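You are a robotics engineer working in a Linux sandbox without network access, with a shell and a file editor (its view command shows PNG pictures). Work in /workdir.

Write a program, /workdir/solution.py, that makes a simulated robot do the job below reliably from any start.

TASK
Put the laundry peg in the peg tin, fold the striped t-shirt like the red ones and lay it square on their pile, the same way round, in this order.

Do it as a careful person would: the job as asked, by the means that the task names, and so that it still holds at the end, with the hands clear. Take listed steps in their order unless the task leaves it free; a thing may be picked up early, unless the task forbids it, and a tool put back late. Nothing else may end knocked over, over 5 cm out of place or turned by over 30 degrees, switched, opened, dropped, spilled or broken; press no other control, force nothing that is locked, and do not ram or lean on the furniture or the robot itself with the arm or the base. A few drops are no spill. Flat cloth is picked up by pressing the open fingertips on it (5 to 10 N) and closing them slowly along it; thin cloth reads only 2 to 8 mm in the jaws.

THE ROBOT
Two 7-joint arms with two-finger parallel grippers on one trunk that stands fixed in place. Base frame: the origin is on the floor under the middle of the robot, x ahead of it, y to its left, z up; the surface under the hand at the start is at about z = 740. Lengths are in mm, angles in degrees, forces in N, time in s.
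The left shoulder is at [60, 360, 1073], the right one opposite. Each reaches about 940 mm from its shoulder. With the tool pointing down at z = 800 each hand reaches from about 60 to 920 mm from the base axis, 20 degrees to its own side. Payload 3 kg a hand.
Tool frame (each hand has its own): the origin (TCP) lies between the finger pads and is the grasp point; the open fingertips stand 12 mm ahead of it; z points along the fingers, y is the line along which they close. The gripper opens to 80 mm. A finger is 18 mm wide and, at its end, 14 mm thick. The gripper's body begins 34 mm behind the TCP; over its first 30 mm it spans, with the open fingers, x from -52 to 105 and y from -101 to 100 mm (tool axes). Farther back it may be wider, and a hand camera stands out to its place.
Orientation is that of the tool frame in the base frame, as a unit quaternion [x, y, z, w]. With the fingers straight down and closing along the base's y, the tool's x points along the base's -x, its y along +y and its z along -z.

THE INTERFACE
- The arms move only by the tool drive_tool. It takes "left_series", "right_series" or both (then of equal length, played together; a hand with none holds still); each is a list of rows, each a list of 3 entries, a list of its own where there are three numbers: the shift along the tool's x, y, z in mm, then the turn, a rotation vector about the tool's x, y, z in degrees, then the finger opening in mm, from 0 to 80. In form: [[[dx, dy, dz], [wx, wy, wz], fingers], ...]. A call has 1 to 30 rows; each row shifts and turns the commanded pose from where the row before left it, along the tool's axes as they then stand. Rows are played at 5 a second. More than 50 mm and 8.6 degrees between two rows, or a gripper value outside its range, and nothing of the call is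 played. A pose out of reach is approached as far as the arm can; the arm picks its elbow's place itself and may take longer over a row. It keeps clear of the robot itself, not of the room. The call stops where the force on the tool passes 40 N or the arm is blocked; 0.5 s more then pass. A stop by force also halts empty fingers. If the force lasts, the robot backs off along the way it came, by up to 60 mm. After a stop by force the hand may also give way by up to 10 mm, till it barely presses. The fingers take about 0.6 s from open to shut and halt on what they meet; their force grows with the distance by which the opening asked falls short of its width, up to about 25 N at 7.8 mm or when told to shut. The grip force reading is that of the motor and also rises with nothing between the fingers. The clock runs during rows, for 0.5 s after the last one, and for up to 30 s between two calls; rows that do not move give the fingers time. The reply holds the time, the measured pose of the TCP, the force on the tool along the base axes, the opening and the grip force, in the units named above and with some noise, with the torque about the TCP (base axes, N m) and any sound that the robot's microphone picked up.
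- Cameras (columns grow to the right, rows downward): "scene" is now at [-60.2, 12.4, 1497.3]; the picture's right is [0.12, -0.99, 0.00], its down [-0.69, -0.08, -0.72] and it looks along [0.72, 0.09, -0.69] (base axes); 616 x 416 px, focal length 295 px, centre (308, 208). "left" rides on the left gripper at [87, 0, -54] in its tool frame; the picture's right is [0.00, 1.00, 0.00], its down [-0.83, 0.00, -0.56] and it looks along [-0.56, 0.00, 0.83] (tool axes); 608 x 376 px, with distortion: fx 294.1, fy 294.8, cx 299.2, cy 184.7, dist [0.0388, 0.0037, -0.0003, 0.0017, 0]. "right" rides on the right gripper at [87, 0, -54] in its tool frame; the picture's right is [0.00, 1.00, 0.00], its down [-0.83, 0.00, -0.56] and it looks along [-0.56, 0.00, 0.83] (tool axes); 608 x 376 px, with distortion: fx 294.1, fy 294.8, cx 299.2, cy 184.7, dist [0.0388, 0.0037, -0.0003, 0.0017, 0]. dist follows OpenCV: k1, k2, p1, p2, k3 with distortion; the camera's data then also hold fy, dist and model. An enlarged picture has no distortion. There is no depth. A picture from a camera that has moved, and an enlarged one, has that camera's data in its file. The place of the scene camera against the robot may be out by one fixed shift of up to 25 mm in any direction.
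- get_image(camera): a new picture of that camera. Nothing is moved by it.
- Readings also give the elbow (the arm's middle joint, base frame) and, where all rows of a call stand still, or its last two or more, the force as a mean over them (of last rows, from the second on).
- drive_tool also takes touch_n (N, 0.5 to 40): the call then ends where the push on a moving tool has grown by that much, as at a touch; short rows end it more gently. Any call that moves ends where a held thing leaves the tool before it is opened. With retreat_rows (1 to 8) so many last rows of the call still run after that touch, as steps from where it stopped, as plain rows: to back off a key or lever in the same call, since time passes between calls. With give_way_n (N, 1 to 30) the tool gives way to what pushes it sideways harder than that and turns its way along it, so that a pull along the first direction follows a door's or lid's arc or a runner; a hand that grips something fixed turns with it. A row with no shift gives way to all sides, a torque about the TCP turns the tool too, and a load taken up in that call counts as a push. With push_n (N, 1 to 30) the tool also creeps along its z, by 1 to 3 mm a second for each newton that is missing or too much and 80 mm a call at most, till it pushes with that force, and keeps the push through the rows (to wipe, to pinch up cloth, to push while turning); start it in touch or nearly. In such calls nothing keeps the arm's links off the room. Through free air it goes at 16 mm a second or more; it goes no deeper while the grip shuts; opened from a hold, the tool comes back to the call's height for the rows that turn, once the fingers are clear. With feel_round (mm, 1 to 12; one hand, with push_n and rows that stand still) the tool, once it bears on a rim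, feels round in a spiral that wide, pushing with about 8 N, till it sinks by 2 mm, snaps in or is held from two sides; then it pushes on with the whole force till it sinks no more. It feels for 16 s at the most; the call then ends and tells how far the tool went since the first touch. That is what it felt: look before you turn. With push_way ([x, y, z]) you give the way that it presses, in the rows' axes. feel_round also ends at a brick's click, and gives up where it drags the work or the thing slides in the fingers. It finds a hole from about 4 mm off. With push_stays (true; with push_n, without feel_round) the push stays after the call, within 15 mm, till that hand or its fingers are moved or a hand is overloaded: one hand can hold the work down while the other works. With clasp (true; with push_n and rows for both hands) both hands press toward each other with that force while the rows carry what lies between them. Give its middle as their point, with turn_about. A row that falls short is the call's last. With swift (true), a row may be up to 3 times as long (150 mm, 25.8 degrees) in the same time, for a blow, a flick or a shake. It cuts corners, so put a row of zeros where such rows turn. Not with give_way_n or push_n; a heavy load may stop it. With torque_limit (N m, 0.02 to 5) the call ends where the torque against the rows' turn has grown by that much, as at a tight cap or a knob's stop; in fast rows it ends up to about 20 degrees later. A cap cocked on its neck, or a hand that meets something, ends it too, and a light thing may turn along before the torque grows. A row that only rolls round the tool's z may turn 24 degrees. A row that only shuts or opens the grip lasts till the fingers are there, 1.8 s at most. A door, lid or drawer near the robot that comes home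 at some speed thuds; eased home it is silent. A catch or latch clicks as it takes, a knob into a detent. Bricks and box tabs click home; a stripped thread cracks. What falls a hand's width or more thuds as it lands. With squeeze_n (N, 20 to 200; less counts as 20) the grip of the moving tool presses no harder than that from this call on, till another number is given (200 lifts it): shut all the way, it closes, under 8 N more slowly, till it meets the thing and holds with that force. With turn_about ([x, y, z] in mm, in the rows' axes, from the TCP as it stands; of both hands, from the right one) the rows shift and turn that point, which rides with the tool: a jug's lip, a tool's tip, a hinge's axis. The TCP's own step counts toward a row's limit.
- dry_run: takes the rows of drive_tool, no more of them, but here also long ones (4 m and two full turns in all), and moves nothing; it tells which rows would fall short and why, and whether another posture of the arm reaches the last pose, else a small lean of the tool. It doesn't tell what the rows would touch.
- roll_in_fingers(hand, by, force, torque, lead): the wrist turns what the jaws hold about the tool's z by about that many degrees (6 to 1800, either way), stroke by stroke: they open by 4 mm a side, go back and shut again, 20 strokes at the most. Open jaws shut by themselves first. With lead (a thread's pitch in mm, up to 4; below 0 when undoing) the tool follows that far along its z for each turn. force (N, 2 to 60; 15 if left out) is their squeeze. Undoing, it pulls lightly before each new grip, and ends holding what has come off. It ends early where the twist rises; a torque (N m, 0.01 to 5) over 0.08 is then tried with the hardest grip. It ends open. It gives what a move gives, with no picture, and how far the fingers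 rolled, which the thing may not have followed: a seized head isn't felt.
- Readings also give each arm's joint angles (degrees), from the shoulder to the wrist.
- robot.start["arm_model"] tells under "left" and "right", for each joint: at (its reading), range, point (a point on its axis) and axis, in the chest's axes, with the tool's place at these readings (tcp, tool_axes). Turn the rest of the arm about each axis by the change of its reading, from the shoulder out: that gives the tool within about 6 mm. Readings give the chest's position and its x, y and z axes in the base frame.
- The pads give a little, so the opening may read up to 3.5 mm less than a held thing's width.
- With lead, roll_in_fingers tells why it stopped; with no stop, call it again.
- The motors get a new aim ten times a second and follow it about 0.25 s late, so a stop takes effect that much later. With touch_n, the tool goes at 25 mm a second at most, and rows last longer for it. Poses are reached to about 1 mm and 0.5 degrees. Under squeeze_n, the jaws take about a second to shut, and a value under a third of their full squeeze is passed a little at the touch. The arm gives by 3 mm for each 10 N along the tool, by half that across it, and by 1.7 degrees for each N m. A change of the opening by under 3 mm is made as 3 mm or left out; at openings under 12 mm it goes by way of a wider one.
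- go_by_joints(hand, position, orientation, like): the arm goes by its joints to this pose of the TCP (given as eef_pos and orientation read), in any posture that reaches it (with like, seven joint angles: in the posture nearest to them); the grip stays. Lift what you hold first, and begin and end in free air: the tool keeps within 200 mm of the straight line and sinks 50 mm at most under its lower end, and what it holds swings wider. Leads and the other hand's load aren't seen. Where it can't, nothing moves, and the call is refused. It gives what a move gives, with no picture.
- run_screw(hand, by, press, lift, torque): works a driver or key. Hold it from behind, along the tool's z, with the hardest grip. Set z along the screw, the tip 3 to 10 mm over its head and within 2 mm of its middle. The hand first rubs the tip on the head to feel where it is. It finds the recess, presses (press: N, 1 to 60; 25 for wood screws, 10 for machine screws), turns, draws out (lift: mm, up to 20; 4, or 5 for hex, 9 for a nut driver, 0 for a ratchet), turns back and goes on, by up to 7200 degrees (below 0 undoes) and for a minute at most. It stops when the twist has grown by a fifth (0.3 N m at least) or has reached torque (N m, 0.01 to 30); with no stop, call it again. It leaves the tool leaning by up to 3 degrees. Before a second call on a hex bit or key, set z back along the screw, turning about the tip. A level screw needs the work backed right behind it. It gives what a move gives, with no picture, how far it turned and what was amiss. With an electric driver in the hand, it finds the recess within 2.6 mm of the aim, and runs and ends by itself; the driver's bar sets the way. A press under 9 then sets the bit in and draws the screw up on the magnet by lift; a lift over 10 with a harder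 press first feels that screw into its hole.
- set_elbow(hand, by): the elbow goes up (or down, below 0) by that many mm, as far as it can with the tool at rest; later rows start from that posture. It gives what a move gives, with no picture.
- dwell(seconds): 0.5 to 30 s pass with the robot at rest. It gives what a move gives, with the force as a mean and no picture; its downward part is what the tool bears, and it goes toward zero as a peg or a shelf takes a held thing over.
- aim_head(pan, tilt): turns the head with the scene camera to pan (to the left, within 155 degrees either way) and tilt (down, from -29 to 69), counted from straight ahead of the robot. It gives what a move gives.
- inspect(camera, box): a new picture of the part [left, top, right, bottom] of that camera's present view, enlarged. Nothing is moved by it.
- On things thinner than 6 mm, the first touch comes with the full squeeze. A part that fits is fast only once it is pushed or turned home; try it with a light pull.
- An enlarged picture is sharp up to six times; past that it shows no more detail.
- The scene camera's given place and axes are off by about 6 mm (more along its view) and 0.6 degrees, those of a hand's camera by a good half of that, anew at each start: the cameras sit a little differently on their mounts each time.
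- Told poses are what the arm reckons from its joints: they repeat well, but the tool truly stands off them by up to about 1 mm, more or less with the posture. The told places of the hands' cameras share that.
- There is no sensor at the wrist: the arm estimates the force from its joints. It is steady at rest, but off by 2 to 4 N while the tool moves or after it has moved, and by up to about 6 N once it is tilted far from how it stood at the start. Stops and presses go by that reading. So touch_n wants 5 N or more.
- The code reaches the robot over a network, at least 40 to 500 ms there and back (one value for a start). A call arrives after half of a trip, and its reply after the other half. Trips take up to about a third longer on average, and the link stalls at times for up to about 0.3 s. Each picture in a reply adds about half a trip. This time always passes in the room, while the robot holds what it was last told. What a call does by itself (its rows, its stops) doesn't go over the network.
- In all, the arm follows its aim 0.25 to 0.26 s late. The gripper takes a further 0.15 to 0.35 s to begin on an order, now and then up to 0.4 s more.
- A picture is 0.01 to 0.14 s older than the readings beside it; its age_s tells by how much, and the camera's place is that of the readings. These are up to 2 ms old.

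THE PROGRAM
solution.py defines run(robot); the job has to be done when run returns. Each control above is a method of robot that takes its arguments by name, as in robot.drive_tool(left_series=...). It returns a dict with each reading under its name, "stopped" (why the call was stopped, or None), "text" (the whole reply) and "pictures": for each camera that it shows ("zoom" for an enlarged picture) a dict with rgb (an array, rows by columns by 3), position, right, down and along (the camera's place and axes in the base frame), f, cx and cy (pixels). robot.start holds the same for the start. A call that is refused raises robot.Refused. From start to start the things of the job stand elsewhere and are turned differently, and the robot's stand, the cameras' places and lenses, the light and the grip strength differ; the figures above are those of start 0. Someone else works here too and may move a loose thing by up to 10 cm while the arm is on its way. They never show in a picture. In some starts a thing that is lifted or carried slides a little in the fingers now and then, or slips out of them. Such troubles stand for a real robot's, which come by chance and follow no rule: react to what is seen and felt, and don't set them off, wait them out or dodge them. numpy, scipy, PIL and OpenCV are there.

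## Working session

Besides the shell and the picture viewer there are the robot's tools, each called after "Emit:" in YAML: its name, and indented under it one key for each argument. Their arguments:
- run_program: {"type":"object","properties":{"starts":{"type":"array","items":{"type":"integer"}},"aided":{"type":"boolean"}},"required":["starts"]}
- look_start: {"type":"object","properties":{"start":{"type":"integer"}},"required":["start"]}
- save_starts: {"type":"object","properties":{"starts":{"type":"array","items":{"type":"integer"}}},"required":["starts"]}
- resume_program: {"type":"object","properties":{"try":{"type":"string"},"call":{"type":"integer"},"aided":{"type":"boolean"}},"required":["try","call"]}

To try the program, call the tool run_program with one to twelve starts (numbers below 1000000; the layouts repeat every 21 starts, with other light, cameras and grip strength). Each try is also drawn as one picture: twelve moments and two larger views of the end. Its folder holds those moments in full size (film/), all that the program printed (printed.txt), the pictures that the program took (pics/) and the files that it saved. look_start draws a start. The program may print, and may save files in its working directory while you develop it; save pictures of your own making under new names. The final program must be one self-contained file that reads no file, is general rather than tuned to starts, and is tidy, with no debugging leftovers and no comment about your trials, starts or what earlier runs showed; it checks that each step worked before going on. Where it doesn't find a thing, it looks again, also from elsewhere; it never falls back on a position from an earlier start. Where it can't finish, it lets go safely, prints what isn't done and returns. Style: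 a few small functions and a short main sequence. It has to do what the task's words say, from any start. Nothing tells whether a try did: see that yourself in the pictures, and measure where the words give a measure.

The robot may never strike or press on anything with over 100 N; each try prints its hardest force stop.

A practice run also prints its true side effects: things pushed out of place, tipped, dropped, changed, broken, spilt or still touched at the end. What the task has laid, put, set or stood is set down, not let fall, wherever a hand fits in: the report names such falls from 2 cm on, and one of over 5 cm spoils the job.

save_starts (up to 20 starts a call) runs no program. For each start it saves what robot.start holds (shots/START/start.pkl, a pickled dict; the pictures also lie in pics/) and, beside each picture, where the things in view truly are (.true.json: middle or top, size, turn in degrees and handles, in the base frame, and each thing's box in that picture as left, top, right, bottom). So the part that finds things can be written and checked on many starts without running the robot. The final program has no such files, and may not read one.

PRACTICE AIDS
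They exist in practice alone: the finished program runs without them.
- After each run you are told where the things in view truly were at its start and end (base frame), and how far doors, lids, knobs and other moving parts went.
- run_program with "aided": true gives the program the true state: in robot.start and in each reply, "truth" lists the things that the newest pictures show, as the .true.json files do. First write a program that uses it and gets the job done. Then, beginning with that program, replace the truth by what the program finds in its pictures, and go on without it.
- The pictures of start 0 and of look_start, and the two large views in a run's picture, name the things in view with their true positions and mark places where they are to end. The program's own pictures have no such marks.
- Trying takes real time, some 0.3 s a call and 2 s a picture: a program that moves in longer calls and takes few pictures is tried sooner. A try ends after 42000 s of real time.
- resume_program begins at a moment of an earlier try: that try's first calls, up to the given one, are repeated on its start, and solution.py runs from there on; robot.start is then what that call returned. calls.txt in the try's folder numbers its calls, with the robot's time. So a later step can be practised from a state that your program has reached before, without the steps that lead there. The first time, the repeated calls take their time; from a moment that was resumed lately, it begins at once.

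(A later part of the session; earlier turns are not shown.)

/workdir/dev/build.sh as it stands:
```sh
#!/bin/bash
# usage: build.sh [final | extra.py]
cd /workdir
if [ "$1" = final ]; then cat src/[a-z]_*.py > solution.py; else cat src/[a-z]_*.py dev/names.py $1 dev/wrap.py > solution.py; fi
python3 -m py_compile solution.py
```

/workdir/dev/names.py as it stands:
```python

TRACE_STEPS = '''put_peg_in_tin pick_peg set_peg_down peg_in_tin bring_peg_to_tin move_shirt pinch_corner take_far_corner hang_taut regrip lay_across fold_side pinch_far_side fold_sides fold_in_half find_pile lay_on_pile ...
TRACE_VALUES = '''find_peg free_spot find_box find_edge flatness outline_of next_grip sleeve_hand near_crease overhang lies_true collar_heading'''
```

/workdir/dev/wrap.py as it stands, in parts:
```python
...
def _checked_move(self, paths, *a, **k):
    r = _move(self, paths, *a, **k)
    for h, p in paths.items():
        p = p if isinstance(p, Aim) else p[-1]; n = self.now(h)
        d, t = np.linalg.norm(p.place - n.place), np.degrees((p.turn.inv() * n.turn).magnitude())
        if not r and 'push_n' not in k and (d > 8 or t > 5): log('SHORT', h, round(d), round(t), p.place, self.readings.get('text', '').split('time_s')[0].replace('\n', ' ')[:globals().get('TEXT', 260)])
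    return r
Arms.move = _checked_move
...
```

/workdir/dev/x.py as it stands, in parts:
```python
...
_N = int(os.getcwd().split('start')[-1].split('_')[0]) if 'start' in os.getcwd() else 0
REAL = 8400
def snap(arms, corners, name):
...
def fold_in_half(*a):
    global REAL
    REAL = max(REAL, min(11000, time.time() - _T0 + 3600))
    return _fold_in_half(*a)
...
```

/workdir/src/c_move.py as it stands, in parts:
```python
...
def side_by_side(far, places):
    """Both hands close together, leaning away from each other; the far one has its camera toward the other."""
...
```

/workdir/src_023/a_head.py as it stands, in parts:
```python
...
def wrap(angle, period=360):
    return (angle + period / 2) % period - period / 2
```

Emit:
run_program:
  starts: [0,1,2,3,4,5,6,7,8,9,10,11]
  aided: true

```text
start 0: the program ran to its end; ended at 21 s after 12 calls; force stops 0; side effects: none; picture: runs/027_start0/film.png
truly, at the start (base frame, mm): laundry peg middle [622.0, -131.0, 748.0], turned -34.0 degrees; tin top [740.0, 400.0, 744.0], turned 0.0 degrees; striped t-shirt middle [801.0, 102.0, 762.0], its own corners (two of the hem, then the upper outer ends) [[752.0, 74.0, 743.0], [804.0, 108.0, 742.0], [839.0, 43.0, 741.0], [747.0, 212.0, 742.0]], the middle of its top edge [843.0, 141.0, 742.0], 22% lying open; folded red t-shirt middle [763.0, -341.0, 771.0], turned -64.0 degrees; folded red t-shirt middle [760.0, -341.0, 750.0], turned -67.0 degrees; peg tin middle [740.0, 400.0, 757.0], turned 0.0 degrees
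truly, at the end (base frame, mm): laundry peg middle [622.0, -131.0, 748.0], turned -34.0 degrees; tin top [740.0, 400.0, 744.0], turned 0.0 degrees; striped t-shirt middle [801.0, 102.0, 762.0], its own corners (two of the hem, then the upper outer ends) [[752.0, 74.0, 743.0], [804.0, 108.0, 742.0], [839.0, 43.0, 741.0], [747.0, 212.0, 742.0]], the middle of its top edge [843.0, 141.0, 742.0], 22% lying open; folded red t-shirt middle [763.0, -341.0, 771.0], turned -64.0 degrees; folded red t-shirt middle [760.0, -341.0, 750.0], turned -67.0 degrees; peg tin middle [740.0, 400.0, 757.0], turned 0.0 degrees
sim time 20.4

start 1: the program ran to its end; ended at 21 s after 12 calls; force stops 0; side effects: none; picture: runs/027_start1/film.png
truly, at the start (base frame, mm): laundry peg middle [690.0, -282.0, 748.0], turned -3.0 degrees; tin top [740.0, 250.0, 744.0], turned 0.0 degrees; striped t-shirt middle [721.0, -50.0, 762.0], its own corners (two of the hem, then the upper outer ends) [[670.0, -72.0, 743.0], [725.0, -44.0, 742.0], [752.0, -112.0, 741.0], [679.0, 66.0, 742.0]], the middle of its top edge [767.0, -15.0, 742.0], 22% lying open; peg tin middle [740.0, 250.0, 757.0], turned 0.0 degrees; folded red t-shirt middle [835.0, -435.0, 771.0], turned -78.0 degrees; folded red t-shirt middle [834.0, -426.0, 750.0], turned -80.0 degrees
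truly, at the end (base frame, mm): laundry peg middle [690.0, -282.0, 748.0], turned -3.0 degrees; tin top [740.0, 250.0, 744.0], turned 0.0 degrees; striped t-shirt middle [721.0, -50.0, 762.0], its own corners (two of the hem, then the upper outer ends) [[670.0, -72.0, 743.0], [725.0, -44.0, 742.0], [752.0, -112.0, 741.0], [679.0, 66.0, 742.0]], the middle of its top edge [767.0, -15.0, 742.0], 22% lying open; peg tin middle [740.0, 250.0, 757.0], turned 0.0 degrees; folded red t-shirt middle [834.0, -426.0, 750.0], turned -80.0 degrees; folded red t-shirt middle [835.0, -435.0, 771.0], turned -78.0 degrees
sim time 20.6

start 2: the program ran to its end; ended at 19 s after 12 calls; force stops 0; side effects: none; picture: runs/027_start2/film.png
truly, at the start (base frame, mm): laundry peg middle [671.0, -228.0, 748.0], turned -78.0 degrees; tin top [740.0, 250.0, 744.0], turned 0.0 degrees; striped t-shirt middle [708.0, -57.0, 762.0], its own corners (two of the hem, then the upper outer ends) [[653.0, -63.0, 743.0], [714.0, -53.0, 742.0], [720.0, -126.0, 741.0], [703.0, 66.0, 742.0]], the middle of its top edge [763.0, -39.0, 742.0], 22% lying open; peg tin middle [740.0, 250.0, 757.0], turned 0.0 degrees; folded red t-shirt middle [773.0, -421.0, 771.0], turned -74.0 degrees; folded red t-shirt middle [771.0, -413.0, 750.0], turned -77.0 degrees
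truly, at the end (base frame, mm): laundry peg middle [671.0, -228.0, 748.0], turned -78.0 degrees; tin top [740.0, 250.0, 744.0], turned 0.0 degrees; striped t-shirt middle [708.0, -57.0, 762.0], its own corners (two of the hem, then the upper outer ends) [[653.0, -63.0, 743.0], [714.0, -53.0, 742.0], [720.0, -126.0, 741.0], [703.0, 66.0, 742.0]], the middle of its top edge [763.0, -39.0, 742.0], 22% lying open; peg tin middle [740.0, 250.0, 757.0], turned 0.0 degrees; folded red t-shirt middle [773.0, -421.0, 771.0], turned -74.0 degrees; folded red t-shirt middle [771.0, -413.0, 750.0], turned -77.0 degrees
sim time 18.5

start 3: the program ran to its end; ended at 21 s after 12 calls; force stops 0; side effects: none; picture: runs/027_start3/film.png
truly, at the start (base frame, mm): laundry peg middle [604.0, -82.0, 748.0], turned 130.0 degrees; tin top [740.0, 350.0, 744.0], turned 0.0 degrees; striped t-shirt middle [737.0, 79.0, 762.0], its own corners (two of the hem, then the upper outer ends) [[695.0, 44.0, 743.0], [740.0, 86.0, 742.0], [785.0, 28.0, 741.0], [665.0, 179.0, 742.0]], the middle of its top edge [773.0, 125.0, 742.0], 22% lying open; peg tin middle [740.0, 350.0, 757.0], turned 0.0 degrees
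truly, at the end (base frame, mm): laundry peg middle [604.0, -82.0, 748.0], turned 130.0 degrees; tin top [740.0, 350.0, 744.0], turned 0.0 degrees; striped t-shirt middle [737.0, 79.0, 762.0], its own corners (two of the hem, then the upper outer ends) [[695.0, 44.0, 743.0], [740.0, 86.0, 742.0], [785.0, 28.0, 741.0], [665.0, 179.0, 742.0]], the middle of its top edge [773.0, 125.0, 742.0], 22% lying open; peg tin middle [740.0, 350.0, 757.0], turned 0.0 degrees; folded red t-shirt middle [869.0, -389.0, 771.0], turned -118.0 degrees; folded red t-shirt middle [868.0, -380.0, 750.0], turned -121.0 degrees
sim time 20.3

start 4: the program ran to its end; ended at 19 s after 12 calls; force stops 0; side effects: none; picture: runs/027_start4/film.png
truly, at the start (base frame, mm): laundry peg middle [663.0, -196.0, 748.0], turned -82.0 degrees; tin top [740.0, 350.0, 744.0], turned 0.0 degrees; striped t-shirt middle [689.0, 44.0, 762.0], its own corners (two of the hem, then the upper outer ends) [[636.0, 29.0, 743.0], [694.0, 49.0, 742.0], [711.0, -22.0, 741.0], [664.0, 165.0, 742.0]], the middle of its top edge [740.0, 72.0, 742.0], 22% lying open; folded red t-shirt middle [688.0, -373.0, 771.0], turned -90.0 degrees; folded red t-shirt middle [686.0, -371.0, 750.0], turned -92.0 degrees; peg tin middle [740.0, 350.0, 757.0], turned 0.0 degrees
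truly, at the end (base frame, mm): laundry peg middle [663.0, -196.0, 748.0], turned -82.0 degrees; tin top [740.0, 350.0, 744.0], turned 0.0 degrees; striped t-shirt middle [689.0, 44.0, 762.0], its own corners (two of the hem, then the upper outer ends) [[636.0, 29.0, 743.0], [694.0, 49.0, 742.0], [711.0, -22.0, 741.0], [664.0, 165.0, 742.0]], the middle of its top edge [740.0, 72.0, 742.0], 22% lying open; folded red t-shirt middle [688.0, -373.0, 771.0], turned -90.0 degrees; folded red t-shirt middle [686.0, -371.0, 750.0], turned -92.0 degrees; peg tin middle [740.0, 350.0, 757.0], turned 0.0 degrees
sim time 18.5

start 5: the program ran to its end; ended at 19 s after 12 calls; force stops 0; side effects: none; picture: runs/027_start5/film.png
truly, at the start (base frame, mm): laundry peg middle [833.0, -294.0, 748.0], turned 168.0 degrees; tin top [790.0, 200.0, 744.0], turned 0.0 degrees; striped t-shirt middle [782.0, -70.0, 762.0], its own corners (two of the hem, then the upper outer ends) [[728.0, -84.0, 743.0], [787.0, -65.0, 742.0], [804.0, -136.0, 741.0], [758.0, 51.0, 742.0]], the middle of its top edge [833.0, -43.0, 742.0], 22% lying open; peg tin middle [790.0, 200.0, 757.0], turned 0.0 degrees; folded red t-shirt middle [788.0, -536.0, 771.0], turned -81.0 degrees; folded red t-shirt middle [788.0, -527.0, 750.0], turned -83.0 degrees
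truly, at the end (base frame, mm): laundry peg middle [833.0, -294.0, 748.0], turned 168.0 degrees; tin top [790.0, 200.0, 744.0], turned 0.0 degrees; striped t-shirt middle [782.0, -70.0, 762.0], its own corners (two of the hem, then the upper outer ends) [[728.0, -84.0, 743.0], [787.0, -65.0, 742.0], [804.0, -136.0, 741.0], [758.0, 51.0, 742.0]], the middle of its top edge [833.0, -43.0, 742.0], 22% lying open; peg tin middle [790.0, 200.0, 757.0], turned 0.0 degrees; folded red t-shirt middle [788.0, -527.0, 750.0], turned -83.0 degrees; folded red t-shirt middle [788.0, -536.0, 771.0], turned -81.0 degrees
sim time 19.1

start 6: the program ran to its end; ended at 24 s after 12 calls; force stops 0; side effects: none; picture: runs/027_start6/film.png
truly, at the start (base frame, mm): laundry peg middle [717.0, -52.0, 748.0], turned 0.0 degrees; tin top [790.0, 400.0, 744.0], turned 0.0 degrees; striped t-shirt middle [731.0, 33.0, 763.0], its own corners (two of the hem, then the upper outer ends) [[673.0, 31.0, 742.0], [737.0, 36.0, 742.0], [735.0, -38.0, 751.0], [736.0, 156.0, 741.0]], the middle of its top edge [787.0, 46.0, 742.0], 22% lying open; peg tin middle [790.0, 400.0, 757.0], turned 0.0 degrees; folded red t-shirt middle [754.0, -358.0, 771.0], turned -104.0 degrees; folded red t-shirt middle [752.0, -356.0, 750.0], turned -107.0 degrees
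truly, at the end (base frame, mm): laundry peg middle [717.0, -52.0, 748.0], turned 0.0 degrees; tin top [790.0, 400.0, 744.0], turned 0.0 degrees; striped t-shirt middle [731.0, 33.0, 763.0], its own corners (two of the hem, then the upper outer ends) [[673.0, 31.0, 742.0], [737.0, 36.0, 742.0], [735.0, -38.0, 751.0], [736.0, 156.0, 741.0]], the middle of its top edge [787.0, 46.0, 742.0], 22% lying open; folded red t-shirt middle [754.0, -358.0, 771.0], turned -104.0 degrees; folded red t-shirt middle [752.0, -356.0, 750.0], turned -107.0 degrees; peg tin middle [790.0, 400.0, 757.0], turned 0.0 degrees
sim time 23.5

start 7: the program ran to its end; ended at 18 s after 12 calls; force stops 0; side effects: none; picture: runs/027_start7/film.png
truly, at the start (base frame, mm): laundry peg middle [664.0, -202.0, 748.0], turned -179.0 degrees; tin top [740.0, 350.0, 744.0], turned 0.0 degrees; striped t-shirt middle [735.0, 8.0, 762.0], its own corners (two of the hem, then the upper outer ends) [[693.0, -28.0, 743.0], [737.0, 15.0, 742.0], [784.0, -41.0, 741.0], [659.0, 106.0, 741.0]], the middle of its top edge [768.0, 55.0, 742.0], 22% lying open; peg tin middle [740.0, 350.0, 757.0], turned 0.0 degrees; folded red t-shirt middle [741.0, -358.0, 771.0], turned -84.0 degrees; folded red t-shirt middle [741.0, -352.0, 750.0], turned -87.0 degrees
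truly, at the end (base frame, mm): laundry peg middle [664.0, -202.0, 748.0], turned -179.0 degrees; tin top [740.0, 350.0, 744.0], turned 0.0 degrees; striped t-shirt middle [735.0, 8.0, 762.0], its own corners (two of the hem, then the upper outer ends) [[693.0, -28.0, 743.0], [737.0, 15.0, 742.0], [784.0, -41.0, 741.0], [659.0, 106.0, 741.0]], the middle of its top edge [768.0, 55.0, 742.0], 22% lying open; folded red t-shirt middle [741.0, -358.0, 771.0], turned -84.0 degrees; folded red t-shirt middle [741.0, -352.0, 750.0], turned -87.0 degrees; peg tin middle [740.0, 350.0, 757.0], turned 0.0 degrees
sim time 18.0

start 8: the program ran to its end; ended at 18 s after 12 calls; force stops 0; side effects: none; picture: runs/027_start8/film.png
truly, at the start (base frame, mm): laundry peg middle [830.0, -319.0, 748.0], turned -166.0 degrees; tin top [740.0, 150.0, 744.0], turned 0.0 degrees; striped t-shirt middle [753.0, -155.0, 762.0], its own corners (two of the hem, then the upper outer ends) [[704.0, -183.0, 743.0], [756.0, -149.0, 742.0], [790.0, -214.0, 741.0], [699.0, -44.0, 742.0]], the middle of its top edge [795.0, -117.0, 742.0], 22% lying open; peg tin middle [740.0, 150.0, 757.0], turned 0.0 degrees
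truly, at the end (base frame, mm): laundry peg middle [830.0, -319.0, 748.0], turned -166.0 degrees; tin top [740.0, 150.0, 744.0], turned 0.0 degrees; striped t-shirt middle [753.0, -155.0, 762.0], its own corners (two of the hem, then the upper outer ends) [[704.0, -183.0, 743.0], [756.0, -149.0, 742.0], [790.0, -214.0, 741.0], [699.0, -44.0, 742.0]], the middle of its top edge [795.0, -117.0, 742.0], 22% lying open; peg tin middle [740.0, 150.0, 757.0], turned 0.0 degrees
sim time 17.7

start 9: the program ran to its end; ended at 20 s after 12 calls; force stops 0; side effects: none; picture: runs/027_start9/film.png
truly, at the start (base frame, mm): laundry peg middle [794.0, -301.0, 748.0], turned -29.0 degrees; tin top [740.0, 250.0, 744.0], turned 0.0 degrees; striped t-shirt middle [702.0, -75.0, 762.0], its own corners (two of the hem, then the upper outer ends) [[653.0, -102.0, 743.0], [706.0, -69.0, 742.0], [739.0, -135.0, 741.0], [652.0, 37.0, 742.0]], the middle of its top edge [746.0, -38.0, 742.0], 22% lying open; peg tin middle [740.0, 250.0, 757.0], turned 0.0 degrees
truly, at the end (base frame, mm): laundry peg middle [794.0, -301.0, 748.0], turned -29.0 degrees; tin top [740.0, 250.0, 744.0], turned 0.0 degrees; striped t-shirt middle [702.0, -75.0, 762.0], its own corners (two of the hem, then the upper outer ends) [[653.0, -102.0, 743.0], [706.0, -69.0, 742.0], [739.0, -135.0, 741.0], [652.0, 37.0, 742.0]], the middle of its top edge [746.0, -38.0, 742.0], 22% lying open; peg tin middle [740.0, 250.0, 757.0], turned 0.0 degrees; folded red t-shirt middle [759.0, -486.0, 771.0], turned -69.0 degrees; folded red t-shirt middle [756.0, -482.0, 750.0], turned -72.0 degrees
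sim time 19.4

start 10: the program ran to its end; ended at 17 s after 12 calls; force stops 0; side effects: none; picture: runs/027_start10/film.png
truly, at the start (base frame, mm): laundry peg middle [578.0, -136.0, 748.0], turned 104.0 degrees; tin top [740.0, 300.0, 744.0], turned 0.0 degrees; striped t-shirt middle [762.0, -1.0, 762.0], its own corners (two of the hem, then the upper outer ends) [[725.0, -42.0, 743.0], [763.0, 6.0, 742.0], [817.0, -44.0, 741.0], [675.0, 87.0, 742.0]], the middle of its top edge [790.0, 50.0, 742.0], 22% lying open; peg tin middle [740.0, 300.0, 757.0], turned 0.0 degrees
truly, at the end (base frame, mm): laundry peg middle [578.0, -136.0, 748.0], turned 104.0 degrees; tin top [740.0, 300.0, 744.0], turned 0.0 degrees; striped t-shirt middle [762.0, -1.0, 762.0], its own corners (two of the hem, then the upper outer ends) [[725.0, -42.0, 743.0], [763.0, 6.0, 742.0], [817.0, -44.0, 741.0], [675.0, 87.0, 742.0]], the middle of its top edge [790.0, 50.0, 742.0], 22% lying open; peg tin middle [740.0, 300.0, 757.0], turned 0.0 degrees; folded red t-shirt middle [841.0, -394.0, 750.0], turned -95.0 degrees; folded red t-shirt middle [842.0, -395.0, 771.0], turned -92.0 degrees
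sim time 17.0

start 11: the program ran to its end; ended at 19 s after 12 calls; force stops 0; side effects: none; picture: runs/027_start11/film.png
truly, at the start (base frame, mm): laundry peg middle [726.0, -218.0, 748.0], turned 22.0 degrees; tin top [740.0, 350.0, 744.0], turned 0.0 degrees; striped t-shirt middle [686.0, 9.0, 762.0], its own corners (two of the hem, then the upper outer ends) [[643.0, -27.0, 743.0], [688.0, 16.0, 742.0], [734.0, -41.0, 741.0], [612.0, 108.0, 742.0]], the middle of its top edge [720.0, 56.0, 742.0], 22% lying open; peg tin middle [740.0, 350.0, 757.0], turned 0.0 degrees
truly, at the end (base frame, mm): laundry peg middle [726.0, -218.0, 748.0], turned 22.0 degrees; tin top [740.0, 350.0, 744.0], turned 0.0 degrees; striped t-shirt middle [686.0, 9.0, 762.0], its own corners (two of the hem, then the upper outer ends) [[643.0, -27.0, 743.0], [688.0, 16.0, 742.0], [734.0, -41.0, 741.0], [612.0, 108.0, 742.0]], the middle of its top edge [720.0, 56.0, 742.0], 22% lying open; peg tin middle [740.0, 350.0, 757.0], turned 0.0 degrees; folded red t-shirt middle [759.0, -395.0, 771.0], turned -109.0 degrees; folded red t-shirt middle [757.0, -389.0, 750.0], turned -112.0 degrees
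sim time 18.4
```

```bash
cd /workdir; for n in 0 1 2 3 4 5 6 7 8 9 10 11; do grep  'VARIANT\|SHORT\|Error' runs/027_start$n/log.txt | sed 's/the arm would meet the other arm/MEET/g; s/every row is in reach/ok/; s/ degrees//g' | cut -c1-240; done
```

```text
VARIANT 624 -140 collar on top True pile [636.0, -298.0] 10 26 ok
VARIANT 624 -140 collar on top True pile [636.0, -298.0] 0 26 ok
VARIANT 624 -140 collar on top False pile [636.0, -316.0] 10 26 left : row 3 (row 3: MEET; short by 36.0 mm and 0.0)
VARIANT 624 -140 collar on top False pile [636.0, -316.0] 0 27 left : row 3 (row 3: MEET; short by 44.0 mm and 0.0)
VARIANT 652 -140 collar on top True pile [650.0, -298.0] 10 25 ok
VARIANT 652 -140 collar on top True pile [650.0, -298.0] 0 27 ok
VARIANT 652 -140 collar on top False pile [650.0, -316.0] 10 26 left : row 19 (row 19: joint 7 at its end ; short by 14.0 mm and 3.0)
VARIANT 652 -140 collar on top False pile [650.0, -316.0] 0 26 ok
VARIANT 624 -110 collar on top True pile [636.0, -268.0] 10 26 ok
VARIANT 624 -110 collar on top True pile [636.0, -268.0] 0 26 ok
VARIANT 624 -110 collar on top False pile [636.0, -286.0] 10 26 ok
VARIANT 624 -110 collar on top False pile [636.0, -286.0] 0 26 ok
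VARIANT 652 -110 collar on top True pile [650.0, -268.0] 10 25 ok
VARIANT 652 -110 collar on top True pile [650.0, -268.0] 0 26 ok
VARIANT 652 -110 collar on top False pile [650.0, -286.0] 10 26 left : row 3 (row 3: MEET; short by 19.0 mm and 0.0)
VARIANT 652 -110 collar on top False pile [650.0, -286.0] 0 26 left : row 3 (row 3: MEET; short by 11.0 mm and 0.0)
VARIANT 624 -80 collar on top True pile [636.0, -240.0] 10 26 ok
VARIANT 624 -80 collar on top True pile [636.0, -240.0] 0 26 ok
VARIANT 624 -80 collar on top False pile [636.0, -256.0] 10 26 ok
VARIANT 624 -80 collar on top False pile [636.0, -256.0] 0 26 ok
VARIANT 652 -80 collar on top True pile [650.0, -240.0] 10 25 ok
VARIANT 652 -80 collar on top True pile [650.0, -240.0] 0 26 ok
VARIANT 652 -80 collar on top False pile [650.0, -256.0] 10 26 ok
VARIANT 652 -80 collar on top False pile [650.0, -256.0] 0 26 ok
VARIANT 624 -60 collar on top True pile [636.0, -240.0] 10 26 ok
VARIANT 624 -60 collar on top True pile [636.0, -240.0] 0 26 ok
VARIANT 624 -60 collar on top False pile [636.0, -240.0] 10 26 ok
VARIANT 624 -60 collar on top False pile [636.0, -240.0] 0 26 ok
VARIANT 652 -60 collar on top True pile [650.0, -240.0] 10 26 ok
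VARIANT 652 -60 collar on top True pile [650.0, -240.0] 0 26 ok
VARIANT 652 -60 collar on top False pile [650.0, -240.0] 10 26 ok
VARIANT 652 -60 collar on top False pile [650.0, -240.0] 0 26 ok
VARIANT 624 -45 collar on top True pile [636.0, -240.0] 10 26 ok
VARIANT 624 -45 collar on top True pile [636.0, -240.0] 0 26 ok
VARIANT 624 -45 collar on top False pile [636.0, -240.0] 10 26 ok
VARIANT 624 -45 collar on top False pile [636.0, -240.0] 0 27 ok
VARIANT 652 -45 collar on top True pile [650.0, -240.0] 10 26 ok
VARIANT 652 -45 collar on top True pile [650.0, -240.0] 0 26 ok
VARIANT 652 -45 collar on top False pile [650.0, -240.0] 10 26 ok
VARIANT 652 -45 collar on top False pile [650.0, -240.0] 0 26 ok
VARIANT 624 -30 collar on top True pile [636.0, -240.0] 10 26 ok
VARIANT 624 -30 collar on top True pile [636.0, -240.0] 0 26 ok
VARIANT 624 -30 collar on top False pile [636.0, -240.0] 10 26 ok
VARIANT 624 -30 collar on top False pile [636.0, -240.0] 0 27 ok
VARIANT 652 -30 collar on top True pile [650.0, -240.0] 10 26 ok
VARIANT 652 -30 collar on top True pile [650.0, -240.0] 0 26 ok
VARIANT 652 -30 collar on top False pile [650.0, -240.0] 10 26 ok
VARIANT 652 -30 collar on top False pile [650.0, -240.0] 0 27 ok
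```

```bash
cd /workdir; sed -i 's/^REAL = 8400/REAL = 9300/; s/min(11000, time.time() - _T0 + 3600)/min(12600, time.time() - _T0 + 4200)/' dev/x.py; python3 - <<'EOF'
s=open('/workdir/dev/wrap.py').read()
s=s.replace("""self.readings.get('text', '').split('time_s')[0].replace('\\n', ' ')[:globals().get('TEXT', 260)])""","""self.readings.get('text', '').partition('as far as the arm can:')[2].split('\\n')[0][:160])""")
open('/workdir/dev/wrap.py','w').write(s)
EOF
grep -n SHORT dev/wrap.py; dev/build.sh dev/x.py; for n in 0 1 2 5 8 17 19; do python3 dev/fake.py $n 2>&1 | tail -3; done; cat dev/fake.py | head -60
```

```text
38:        if not r and 'push_n' not in k and (d > 8 or t > 5): log('SHORT', h, round(d), round(t), p.place, self.readings.get('text', '').partition('as far as the arm can:')[2].split('\n')[0][:160])
JOB DONE at 276.5 [ 765. -340.  229.  189.   15.] []
sim time 296.5
{'fold_in_half': (702, 758), 'push_pile': (553, 760)}
JOB DONE at 281.4 [ 838. -436.  229.  189.  -28.] []
sim time 302.2
{'-': (747, 833), 'fold_in_half': (701, 756), 'packet_on_pile': (727, 976), 'push_pile': (553, 760)}
JOB DONE at 287.3 [ 775. -420.  229.  189.   33.] []
sim time 307.1
{'fold_in_half': (702, 758), 'push_pile': (546, 760)}
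JOB DONE at 288.6 [ 790. -535.  229.  189.   33.] []
sim time 307.8
{'fold_in_half': (702, 758), 'push_pile': (564, 760)}
JOB DONE at 289.6 [ 782. -579.  229.  189.   33.] []
sim time 309.0
{'fold_in_half': (702, 715), 'pinch_right_end': (702, 702), 'push_pile': (576, 760)}
JOB DONE at 281.0 [ 786. -501.  229.  189.   33.] []
sim time 300.2
{'fold_in_half': (698, 758), 'push_pile': (547, 760)}
JOB DONE at 275.5 [ 714. -269.  229.  189.  -28.] []
sim time 296.3
{'fold_in_half': (701, 758), 'push_pile': (564, 760)}
"""Kinematic stand-in with painted pictures: catches plain bugs, checks reach and clearance."""
import pickle,sys,json,os,numpy as np,cv2,inspect
from scipy.spatial.transform import Rotation as Rot
N=int(sys.argv[1])
os.makedirs(f'/tmp/f_start{N}',exist_ok=True); os.chdir(f'/tmp/f_start{N}')
G={'__name__':'s'}; exec(compile(open('/workdir/solution.py').read(),'/workdir/solution.py','exec'),G)
Lie,OUT,way=G['Lie'],G['OUTLINE'],G['way']
def inside(P,poly):
    poly=np.array(poly,float); m=np.zeros(P.shape[:-1],bool)
    for a,b in zip(poly,np.roll(poly,1,0)):
        m^=((a[1]>P[...,1])!=(b[1]>P[...,1]))&(P[...,0]<(b[0]-a[0])*(P[...,1]-a[1])/(b[1]-a[1]+1e-9)+a[0])
    return m
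def rect(l,w): return [(-w/2,-l/2),(w/2,-l/2),(w/2,l/2),(-w/2,l/2)]
class Fake:
    class Refused(Exception): pass
    def __init__(s,n):
        s.start=pickle.load(open(f'/workdir/shots/{n}/start.pkl','rb'))
        T=json.load(open(f'/workdir/shots/{n}/pics/000_scene.true.json'))['things']
        s.st=dict(s.start); s.cams=dict(s.start['pictures']); s.count={}
        g=lambda k,d: np.array(([t['centre'][:2] for t in T if t['name'].startswith(k)] or [d])[0],float)
        s.heap=g('striped',0); s.tin=g('peg tin',(740,150)); s.pile=g('folded',(780,s.tin[1]-730)); s.peg=g('laundry',0); s.edge=s.tin[0]-226
        s.pa=[15,-28,33][n%3]; s.covered=False; s.pegheld=None; s.worst={}; s.front=n not in (0,6,13,19)
    def where(s): return [f.function for f in inspect.stack(0)]
    def drive_tool(s,**kw):
        W=[w for w in s.where() if w in G['TRACE_STEPS'].split()]; w=W[0] if W else '-'
        for h in('left','right'):
            rows=kw.get(h+'_series')
            if not rows: continue
            assert len(rows)<=30; n=len(rows)
            p=np.array(s.st[h+'_eef_pos']);R=Rot.from_quat(s.st[h+'_orientation'])
            if 'touch_n' in kw and w=='hang_taut':
                want=510 if s.count.get('hang_taut',0)==0 else 350; yc=s.yc0; p[1]=yc+G['SIDE'][h]*want/2; rows=[]; g=0
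            elif w=='hang_taut': s.yc0=(s.st['left_eef_pos'][1]+s.st['right_eef_pos'][1])/2 if h=='left' else s.yc0
            for d,r,g in rows:
                k=3 if kw.get('swift') else 1
                assert np.linalg.norm(d)<=50*k and np.linalg.norm(r)<=8.6*k and 0<=g<=80,(d,r,g)
                p=p+R.apply(d);R=R*Rot.from_rotvec(r,degrees=True)
                Q=p+R.apply([[x,y,-34] for x,y in((-30,100),(30,100),(-30,-100),(30,-100),(-52,0),(105,45),(105,-45))]); low=Q[Q[:,0]>s.edge-5,2].min(initial=9999)
                a=s.worst.setdefault(w,[0,9999]); a[0]=max(a[0],G['stretch'](h,G['Aim'](p,R))); a[1]=min(a[1],low)
            if 'push_n' in kw: p[2]=757 if w!='slide' else 788; s.st[h+'_contact_force']=[0,0,kw['push_n']]
            if w=='slide' and 'push_n' in kw: s.pile=p[:2].copy(); s.pa=G['heading'](-R.apply([1,0,0]))
            if w=='carry_to_pile': s.covered=True
            if 'pick_peg' in W and g==0: s.pegheld=h
            if s.pegheld==h: s.peg=p[:2].copy()
            if s.pegheld==h and g>0: s.pegheld=None
            s.st[h+'_eef_pos']=p.round(1).tolist();s.st[h+'_orientation']=R.as_quat().tolist();s.st[h+'_width']=max(g,3);s.st[h+'_grasp_force']=25*(g==0)
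        if w=='hang_taut' and 'touch_n' not in kw: s.yc0=(s.st['left_eef_pos'][1]+s.st['right_eef_pos'][1])/2
        s.st['time_s']=round(s.st['time_s']+n*0.2+0.7,1); s.st['pictures']={}
        return dict(s.st)
    def paint(s,c):
        H,Wd=c['rgb'].shape[:2]; u,v=np.meshgrid((np.arange(Wd)-c['cx'])/c['f'],(np.arange(H)-c['cy'])/c['f'])
        d=u[...,None]*c['right']+v[...,None]*c['down']+np.array(c['along']); o=np.array(c['position'])
        at=lambda z:(o+d*((z-o[2])/np.minimum(d[...,2:],-1e-3)))[...,:2]
        im=np.zeros((H,Wd,3),np.uint8); im[:]=(110,75,60); P=at(740)
        im[(P[...,0]>s.edge)&(P[...,0]<1300)&(P[...,1]<s.tin[1]+290)&(P[...,1]>s.tin[1]-1100)]=(170,148,70)
        im[inside(Lie(s.tin,0).own(at(773)),rect(125,85))]=(30,70,110)
        O=Lie(s.pile,s.pa).own(at(776)); im[inside(O,rect(229,189))]=(150,70,66); im[(np.abs(np.hypot(O[...,0],O[...,1]-110)-55)<5)&(O[...,1]<108)]=(110,50,46)
        if not s.pegheld: im[inside(Lie(s.peg,20).own(at(752)),rect(80,14))]=(200,172,118)
        W=s.where(); w=[x for x in W if x in G['TRACE_STEPS'].split()]; w=w[0] if w else '-'; k=s.count[w]=s.count.get(w,0)+1
        def cloth(Q,poly,heart=False,yoke=325):
```

```bash
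cd /workdir; grep -A8 "> fold_in_half" /tmp/f_start8/log.txt | cut -c1-220; python3 - <<'EOF'
G={}
exec(''.join(open(f'/workdir/src/{n}.py').read() for n in ('a_head','b_see','c_move','d_job')),G)
globals().update(G)
for x in (600,624,652):
  for ym in (-140,-125,-110,-90):
    aims=side_by_side('right',{'right':np.array([x+75,ym-204,752.]),'left':np.array([x-75,ym-204,752.])})
    a=aims['left']; Q=a.place+a.turn.apply([[u,v,-34] for u,v in((-30,100),(30,100),(-30,-100),(30,-100),(105,45),(105,-45))])
    tips=a.place+a.turn.apply([[0,22,12],[0,-22,12]])
    print(x,ym,'lean',round(np.degrees(np.arccos(-a.turn.apply([0,0,1])[2]))),'tips dz',round(tips[0,2]-tips[1,2]),Q[:,[0,2]].round().astype(int).tolist())
EOF
```

```text
> fold_in_half . . -87.93
  #107 t206.2 r4 swift L[470,312,1020] F[0,0,7] w80.0 g0 q[20,-1,5,119,0,62,24] R[669,-138,1145] F[0,0,7] w80.0 g0 q[1,-19,5,138,2,61,5] 
    view v21_fold_in_half
  < outline_of ([647.4, -131.7],415.03,190.45,-85.96)
  > pinch_right_end . . [..] ([647.4, -131.7],415.03,190.45,-85.96) right 30 13
    #109 t208.6 r4 swift L[380,520,1100] F[0,0,7] w80.0 g0 q[20,-1,5,119,0,62,24] R[380,-520,1100] F[0,0,7] w80.0 g0 q[1,-19,5,138,2,61,5] 
    #110 t211.3 r4 swift L[587,-208,882] F[0,0,7] w80.0 g0 q[20,-1,5,119,0,62,24] R[736,-457,882] F[0,0,7] w80.0 g0 q[1,-19,5,138,2,61,5] 
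    #111 t213.0 r4 swift L[587,-338,765] F[0,0,7] w45.0 g0 q[20,-1,5,119,0,62,24] R[736,-327,765] F[0,0,7] w45.0 g0 q[1,-19,5,138,2,61,5] 
    #112 t215.5 r4 push_n L[585,-315,757] F[0,0,7] w3 g25 q[20,-1,5,119,0,62,24] R[735,-305,757] F[0,0,7] w3 g25 q[1,-19,5,138,2,61,5] 
600 -140 lean 26 tips dz -2 [[587, 791], [540, 765], [487, 800], [439, 775], [453, 736], [407, 740]]
600 -125 lean 20 tips dz 0 [[589, 794], [541, 774], [489, 794], [441, 774], [452, 748], [407, 748]]
600 -110 lean 20 tips dz 0 [[589, 794], [541, 774], [489, 794], [441, 774], [452, 748], [407, 748]]
600 -90 lean 20 tips dz 0 [[589, 794], [541, 774], [489, 794], [441, 774], [452, 748], [407, 748]]
624 -140 lean 33 tips dz -5 [[608, 786], [563, 754], [507, 807], [461, 775], [479, 719], [433, 729]]
624 -125 lean 26 tips dz -2 [[611, 791], [563, 765], [511, 800], [463, 774], [477, 736], [431, 740]]
624 -110 lean 20 tips dz 0 [[613, 794], [565, 774], [513, 794], [465, 774], [476, 748], [431, 748]]
624 -90 lean 20 tips dz 0 [[613, 794], [565, 774], [513, 794], [465, 774], [476, 748], [431, 748]]
652 -140 lean 49 tips dz -9 [[631, 776], [592, 732], [524, 816], [486, 773], [515, 689], [467, 707]]
652 -125 lean 35 tips dz -5 [[635, 786], [591, 752], [533, 808], [489, 774], [507, 715], [462, 725]]
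652 -110 lean 28 tips dz -2 [[638, 791], [591, 763], [537, 801], [491, 774], [505, 731], [460, 736]]
652 -90 lean 20 tips dz 0 [[641, 794], [593, 774], [541, 794], [493, 774], [504, 748], [459, 748]]
```

Emit:
run_program:
  starts: [63,66,69,71,72,73,74,75,77,79,82,83]
  aided: true

```text
start 63: the program ran to its end; ended at 351 s after 177 calls; force stops 0; side effects: none; picture: runs/028_start63/film.png
truly, at the start (base frame, mm): laundry peg middle [622.0, -131.0, 748.0], turned -34.0 degrees; tin top [740.0, 400.0, 744.0], turned 0.0 degrees; striped t-shirt middle [801.0, 102.0, 762.0], its own corners (two of the hem, then the upper outer ends) [[752.0, 74.0, 743.0], [804.0, 108.0, 742.0], [839.0, 43.0, 741.0], [747.0, 212.0, 742.0]], the middle of its top edge [843.0, 141.0, 742.0], 22% lying open; folded red t-shirt middle [763.0, -341.0, 771.0], turned -64.0 degrees; folded red t-shirt middle [760.0, -341.0, 750.0], turned -67.0 degrees; peg tin middle [740.0, 400.0, 757.0], turned 0.0 degrees
truly, at the end (base frame, mm): laundry peg middle [721.0, 404.0, 752.0], turned -1.0 degrees; tin top [740.0, 400.0, 744.0], turned 0.0 degrees; striped t-shirt middle [764.0, -350.0, 795.0], its own corners (two of the hem, then the upper outer ends) [[780.0, -244.0, 784.0], [840.0, -401.0, 788.0], [817.0, -319.0, 795.0], [785.0, -288.0, 800.0]], the middle of its top edge [882.0, -306.0, 774.0], 31% lying open
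JOB DONE at 323.0 [ 764. -342.  229.  189.   26.] [([767, -346], 27), ([764, -346], 24)]
sim time 350.5

start 66: the program ran to its end; ended at 513 s after 210 calls; force stops 0; side effects: none; picture: runs/028_start66/film.png
truly, at the start (base frame, mm): laundry peg middle [604.0, -82.0, 748.0], turned 130.0 degrees; tin top [740.0, 350.0, 744.0], turned 0.0 degrees; striped t-shirt middle [737.0, 79.0, 762.0], its own corners (two of the hem, then the upper outer ends) [[695.0, 44.0, 743.0], [740.0, 86.0, 742.0], [785.0, 28.0, 741.0], [665.0, 179.0, 742.0]], the middle of its top edge [773.0, 125.0, 742.0], 22% lying open; peg tin middle [740.0, 350.0, 757.0], turned 0.0 degrees; folded red t-shirt middle [869.0, -389.0, 771.0], turned -118.0 degrees; folded red t-shirt middle [868.0, -380.0, 750.0], turned -121.0 degrees
truly, at the end (base frame, mm): laundry peg middle [723.0, 348.0, 752.0], turned 180.0 degrees; tin top [740.0, 350.0, 744.0], turned 0.0 degrees; striped t-shirt middle [851.0, -401.0, 796.0], its own corners (two of the hem, then the upper outer ends) [[924.0, -326.0, 786.0], [858.0, -454.0, 783.0], [940.0, -410.0, 805.0], [956.0, -354.0, 798.0]], the middle of its top edge [961.0, -474.0, 781.0], 30% lying open
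JOB DONE at 484.9 [ 866. -391.  229.  189.  -28.] [([862, -407], -23), ([860, -396], -27)]
sim time 512.4

start 69: the program ran to its end; ended at 427 s after 223 calls; force stops 0; side effects: none; picture: runs/028_start69/film.png
truly, at the start (base frame, mm): laundry peg middle [717.0, -52.0, 748.0], turned 0.0 degrees; tin top [790.0, 400.0, 744.0], turned 0.0 degrees; striped t-shirt middle [731.0, 33.0, 763.0], its own corners (two of the hem, then the upper outer ends) [[673.0, 31.0, 742.0], [737.0, 36.0, 742.0], [735.0, -38.0, 751.0], [736.0, 157.0, 741.0]], the middle of its top edge [787.0, 46.0, 742.0], 22% lying open; folded red t-shirt middle [754.0, -357.0, 771.0], turned -104.0 degrees; folded red t-shirt middle [752.0, -355.0, 750.0], turned -106.0 degrees
truly, at the end (base frame, mm): laundry peg middle [774.0, 401.0, 752.0], turned -180.0 degrees; tin top [790.0, 400.0, 744.0], turned 0.0 degrees; striped t-shirt middle [760.0, -372.0, 793.0], its own corners (two of the hem, then the upper outer ends) [[822.0, -334.0, 786.0], [794.0, -460.0, 783.0], [828.0, -361.0, 802.0], [838.0, -334.0, 783.0]], the middle of its top edge [876.0, -408.0, 759.0], 31% lying open
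JOB DONE at 401.0 [ 759. -359.  229.  189.  -14.] [([758, -367], -11), ([757, -366], -14)]
sim time 427.0

start 71: the program ran to its end; ended at 602 s after 279 calls; force stops 0; side effects: yd pile was pushed out of place; yd tee is still touched; picture: runs/028_start71/film.png
truly, at the start (base frame, mm): laundry peg middle [830.0, -319.0, 748.0], turned -166.0 degrees; tin top [740.0, 150.0, 744.0], turned 0.0 degrees; striped t-shirt middle [753.0, -155.0, 762.0], its own corners (two of the hem, then the upper outer ends) [[704.0, -183.0, 743.0], [756.0, -149.0, 742.0], [790.0, -214.0, 741.0], [699.0, -44.0, 742.0]], the middle of its top edge [795.0, -117.0, 742.0], 22% lying open; peg tin middle [740.0, 150.0, 757.0], turned 0.0 degrees
truly, at the end (base frame, mm): laundry peg middle [724.0, 150.0, 752.0], turned 0.0 degrees; tin top [740.0, 150.0, 744.0], turned 0.0 degrees; striped t-shirt middle [723.0, -312.0, 819.0], its own corners (two of the hem, then the upper outer ends) [[711.0, -238.0, 783.0], [682.0, -364.0, 783.0], [778.0, -291.0, 767.0], [721.0, -189.0, 741.0]], the middle of its top edge [764.0, -308.0, 764.0], 23% lying open; folded red t-shirt middle [646.0, -319.0, 771.0], turned -80.0 degrees; folded red t-shirt middle [646.0, -310.0, 750.0], turned -83.0 degrees; peg tin middle [740.0, 150.0, 757.0], turned 0.0 degrees
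shirt: the fingers took no cloth
TIME UP
sim time 601.7

start 72: the program ran to its end; ended at 441 s after 208 calls; force stops 0; side effects: none; picture: runs/028_start72/film.png
truly, at the start (base frame, mm): laundry peg middle [794.0, -301.0, 748.0], turned -29.0 degrees; tin top [740.0, 250.0, 744.0], turned 0.0 degrees; striped t-shirt middle [702.0, -75.0, 762.0], its own corners (two of the hem, then the upper outer ends) [[653.0, -101.0, 743.0], [706.0, -69.0, 742.0], [739.0, -135.0, 741.0], [652.0, 37.0, 742.0]], the middle of its top edge [746.0, -37.0, 742.0], 22% lying open; peg tin middle [740.0, 250.0, 757.0], turned 0.0 degrees; folded red t-shirt middle [759.0, -486.0, 771.0], turned -69.0 degrees; folded red t-shirt middle [757.0, -482.0, 750.0], turned -72.0 degrees
truly, at the end (base frame, mm): laundry peg middle [722.0, 249.0, 752.0], turned 0.0 degrees; tin top [740.0, 250.0, 744.0], turned 0.0 degrees; striped t-shirt middle [745.0, -491.0, 795.0], its own corners (two of the hem, then the upper outer ends) [[775.0, -398.0, 783.0], [798.0, -537.0, 789.0], [829.0, -523.0, 797.0], [773.0, -385.0, 799.0]], the middle of its top edge [870.0, -460.0, 783.0], 30% lying open
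peg: stopped in row 4 (right hand): the held thing left the tool; the commanded pose is now the measured one
peg: it slipped out of the fingers
JOB DONE at 412.6 [ 756. -485.  229.  189.   21.] [([759, -488], 21), ([758, -482], 18)]
sim time 441.1

start 73: the program ran to its end; ended at 492 s after 204 calls; force stops 0; side effects: none; picture: runs/028_start73/film.png
truly, at the start (base frame, mm): laundry peg middle [578.0, -137.0, 748.0], turned 104.0 degrees; tin top [740.0, 300.0, 744.0], turned 0.0 degrees; striped t-shirt middle [762.0, -1.0, 762.0], its own corners (two of the hem, then the upper outer ends) [[725.0, -43.0, 743.0], [763.0, 6.0, 742.0], [817.0, -45.0, 741.0], [675.0, 87.0, 742.0]], the middle of its top edge [790.0, 50.0, 742.0], 22% lying open; peg tin middle [740.0, 300.0, 757.0], turned 0.0 degrees; folded red t-shirt middle [842.0, -396.0, 771.0], turned -92.0 degrees; folded red t-shirt middle [841.0, -395.0, 750.0], turned -95.0 degrees
truly, at the end (base frame, mm): laundry peg middle [722.0, 302.0, 752.0], turned -179.0 degrees; tin top [740.0, 300.0, 744.0], turned 0.0 degrees; striped t-shirt middle [825.0, -400.0, 795.0], its own corners (two of the hem, then the upper outer ends) [[908.0, -340.0, 786.0], [871.0, -461.0, 790.0], [901.0, -405.0, 802.0], [892.0, -342.0, 794.0]], the middle of its top edge [944.0, -415.0, 783.0], 27% lying open
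JOB DONE at 456.8 [ 835. -393.  229.  189.   -2.] [([836, -400], 1), ([836, -397], -3)]
sim time 492.0

start 74: the program ran to its end; ended at 463 s after 206 calls; force stops 0; side effects: none; picture: runs/028_start74/film.png
truly, at the start (base frame, mm): laundry peg middle [726.0, -218.0, 748.0], turned 22.0 degrees; tin top [740.0, 350.0, 744.0], turned 0.0 degrees; striped t-shirt middle [686.0, 9.0, 762.0], its own corners (two of the hem, then the upper outer ends) [[643.0, -27.0, 743.0], [688.0, 16.0, 742.0], [734.0, -41.0, 741.0], [612.0, 108.0, 742.0]], the middle of its top edge [720.0, 56.0, 742.0], 22% lying open; peg tin middle [740.0, 350.0, 757.0], turned 0.0 degrees; folded red t-shirt middle [759.0, -395.0, 771.0], turned -109.0 degrees; folded red t-shirt middle [757.0, -389.0, 750.0], turned -112.0 degrees
truly, at the end (base frame, mm): laundry peg middle [722.0, 352.0, 752.0], turned -1.0 degrees; tin top [740.0, 350.0, 744.0], turned 0.0 degrees; striped t-shirt middle [743.0, -398.0, 796.0], its own corners (two of the hem, then the upper outer ends) [[826.0, -323.0, 781.0], [758.0, -457.0, 783.0], [793.0, -424.0, 796.0], [848.0, -370.0, 789.0]], the middle of its top edge [858.0, -476.0, 779.0], 30% lying open
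JOB DONE at 434.8 [ 758. -395.  229.  189.  -19.] [([757, -402], -17), ([756, -397], -20)]
sim time 462.5

start 75: the program ran to its end; ended at 440 s after 196 calls; force stops 0; side effects: yd tee is still touched; picture: runs/028_start75/film.png
truly, at the start (base frame, mm): laundry peg middle [746.0, -308.0, 748.0], turned -165.0 degrees; tin top [740.0, 150.0, 744.0], turned 0.0 degrees; striped t-shirt middle [685.0, -160.0, 762.0], its own corners (two of the hem, then the upper outer ends) [[635.0, -182.0, 743.0], [690.0, -154.0, 742.0], [717.0, -222.0, 741.0], [644.0, -44.0, 742.0]], the middle of its top edge [732.0, -125.0, 742.0], 22% lying open; peg tin middle [740.0, 150.0, 757.0], turned 0.0 degrees
truly, at the end (base frame, mm): laundry peg middle [718.0, 149.0, 768.0], turned -178.0 degrees; striped t-shirt middle [629.0, -172.0, 750.0], its own corners (two of the hem, then the upper outer ends) [[542.0, 46.0, 750.0], [692.0, -12.0, 742.0], [798.0, -226.0, 742.0], [664.0, -299.0, 751.0]], the middle of its top edge [583.0, -347.0, 742.0], 54% lying open; peg tin middle [740.0, 150.0, 757.0], turned 0.0 degrees; folded red t-shirt middle [828.0, -594.0, 750.0], turned -84.0 degrees; folded red t-shirt middle [829.0, -603.0, 771.0], turned -81.0 degrees
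TIME UP
sim time 440.2

start 77: the program ran to its end; ended at 355 s after 170 calls; force stops 0; side effects: none; picture: runs/028_start77/film.png
truly, at the start (base frame, mm): laundry peg middle [621.0, -143.0, 748.0], turned 26.0 degrees; tin top [740.0, 350.0, 744.0], turned 0.0 degrees; striped t-shirt middle [722.0, 32.0, 762.0], its own corners (two of the hem, then the upper outer ends) [[673.0, 5.0, 743.0], [726.0, 38.0, 742.0], [759.0, -28.0, 741.0], [672.0, 144.0, 742.0]], the middle of its top edge [766.0, 69.0, 742.0], 22% lying open; peg tin middle [740.0, 350.0, 757.0], turned 0.0 degrees; folded red t-shirt middle [767.0, -380.0, 771.0], turned -90.0 degrees; folded red t-shirt middle [766.0, -378.0, 750.0], turned -92.0 degrees
truly, at the end (base frame, mm): laundry peg middle [721.0, 350.0, 752.0], turned 0.0 degrees; tin top [740.0, 350.0, 744.0], turned 0.0 degrees; striped t-shirt middle [755.0, -384.0, 795.0], its own corners (two of the hem, then the upper outer ends) [[828.0, -317.0, 789.0], [790.0, -442.0, 796.0], [807.0, -389.0, 801.0], [791.0, -329.0, 794.0]], the middle of its top edge [876.0, -385.0, 783.0], 27% lying open
JOB DONE at 322.7 [ 765. -379.  229.  189.    1.] [([767, -381], 4), ([767, -376], 0)]
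sim time 355.0

start 79: the program ran to its end; ended at 412 s after 191 calls; force stops 0; side effects: none; picture: runs/028_start79/film.png
truly, at the start (base frame, mm): laundry peg middle [616.0, -137.0, 748.0], turned 106.0 degrees; tin top [740.0, 350.0, 744.0], turned 0.0 degrees; striped t-shirt middle [692.0, 27.0, 762.0], its own corners (two of the hem, then the upper outer ends) [[641.0, 4.0, 743.0], [696.0, 33.0, 742.0], [724.0, -35.0, 741.0], [648.0, 142.0, 742.0]], the middle of its top edge [738.0, 62.0, 742.0], 22% lying open; folded red t-shirt middle [777.0, -353.0, 771.0], turned -76.0 degrees; folded red t-shirt middle [775.0, -344.0, 750.0], turned -79.0 degrees; peg tin middle [740.0, 350.0, 757.0], turned 0.0 degrees
truly, at the end (base frame, mm): laundry peg middle [722.0, 350.0, 752.0], turned 180.0 degrees; tin top [740.0, 350.0, 744.0], turned 0.0 degrees; striped t-shirt middle [791.0, -366.0, 793.0], its own corners (two of the hem, then the upper outer ends) [[897.0, -269.0, 782.0], [912.0, -418.0, 788.0], [780.0, -462.0, 796.0], [796.0, -283.0, 801.0]], the middle of its top edge [887.0, -335.0, 789.0], 31% lying open
JOB DONE at 379.5 [ 780. -356.  229.  189.   14.] [([782, -364], 15), ([782, -353], 13)]
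sim time 411.7

start 82: the program ran to its end; ended at 422 s after 177 calls; force stops 0; side effects: none; picture: runs/028_start82/film.png
truly, at the start (base frame, mm): laundry peg middle [657.0, -74.0, 748.0], turned 5.0 degrees; tin top [740.0, 400.0, 744.0], turned 0.0 degrees; striped t-shirt middle [781.0, 111.0, 762.0], its own corners (two of the hem, then the upper outer ends) [[728.0, 96.0, 743.0], [786.0, 116.0, 742.0], [804.0, 45.0, 741.0], [755.0, 232.0, 742.0]], the middle of its top edge [832.0, 139.0, 742.0], 22% lying open; folded red t-shirt middle [712.0, -268.0, 771.0], turned -89.0 degrees; folded red t-shirt middle [711.0, -266.0, 750.0], turned -92.0 degrees; peg tin middle [740.0, 400.0, 757.0], turned 0.0 degrees
truly, at the end (base frame, mm): laundry peg middle [722.0, 400.0, 752.0], turned 0.0 degrees; tin top [740.0, 400.0, 744.0], turned 0.0 degrees; striped t-shirt middle [696.0, -268.0, 795.0], its own corners (two of the hem, then the upper outer ends) [[777.0, -226.0, 794.0], [753.0, -322.0, 783.0], [769.0, -276.0, 789.0], [753.0, -229.0, 792.0]], the middle of its top edge [814.0, -267.0, 783.0], 27% lying open
JOB DONE at 389.9 [ 706. -263.  229.  189.    0.] [([709, -269], 2), ([708, -265], -1)]
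sim time 421.8

start 83: the program ran to its end; ended at 424 s after 182 calls; force stops 0; side effects: none; picture: runs/028_start83/film.png
truly, at the start (base frame, mm): laundry peg middle [577.0, -176.0, 748.0], turned 148.0 degrees; tin top [740.0, 250.0, 744.0], turned 0.0 degrees; striped t-shirt middle [798.0, -118.0, 762.0], its own corners (two of the hem, then the upper outer ends) [[749.0, -144.0, 743.0], [802.0, -112.0, 742.0], [834.0, -178.0, 741.0], [749.0, -5.0, 742.0]], the middle of its top edge [842.0, -81.0, 742.0], 22% lying open; peg tin middle [740.0, 250.0, 757.0], turned 0.0 degrees; folded red t-shirt middle [725.0, -481.0, 771.0], turned -110.0 degrees; folded red t-shirt middle [724.0, -475.0, 750.0], turned -112.0 degrees
truly, at the end (base frame, mm): laundry peg middle [705.0, 257.0, 752.0], turned 175.0 degrees; tin top [720.0, 256.0, 744.0], turned -5.0 degrees; striped t-shirt middle [713.0, -482.0, 796.0], its own corners (two of the hem, then the upper outer ends) [[771.0, -430.0, 783.0], [708.0, -562.0, 783.0], [771.0, -492.0, 797.0], [799.0, -430.0, 798.0]], the middle of its top edge [829.0, -531.0, 780.0], 29% lying open
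JOB DONE at 392.1 [ 722. -483.  229.  189.  -20.] [([722, -487], -18), ([721, -481], -22)]
sim time 424.0
```

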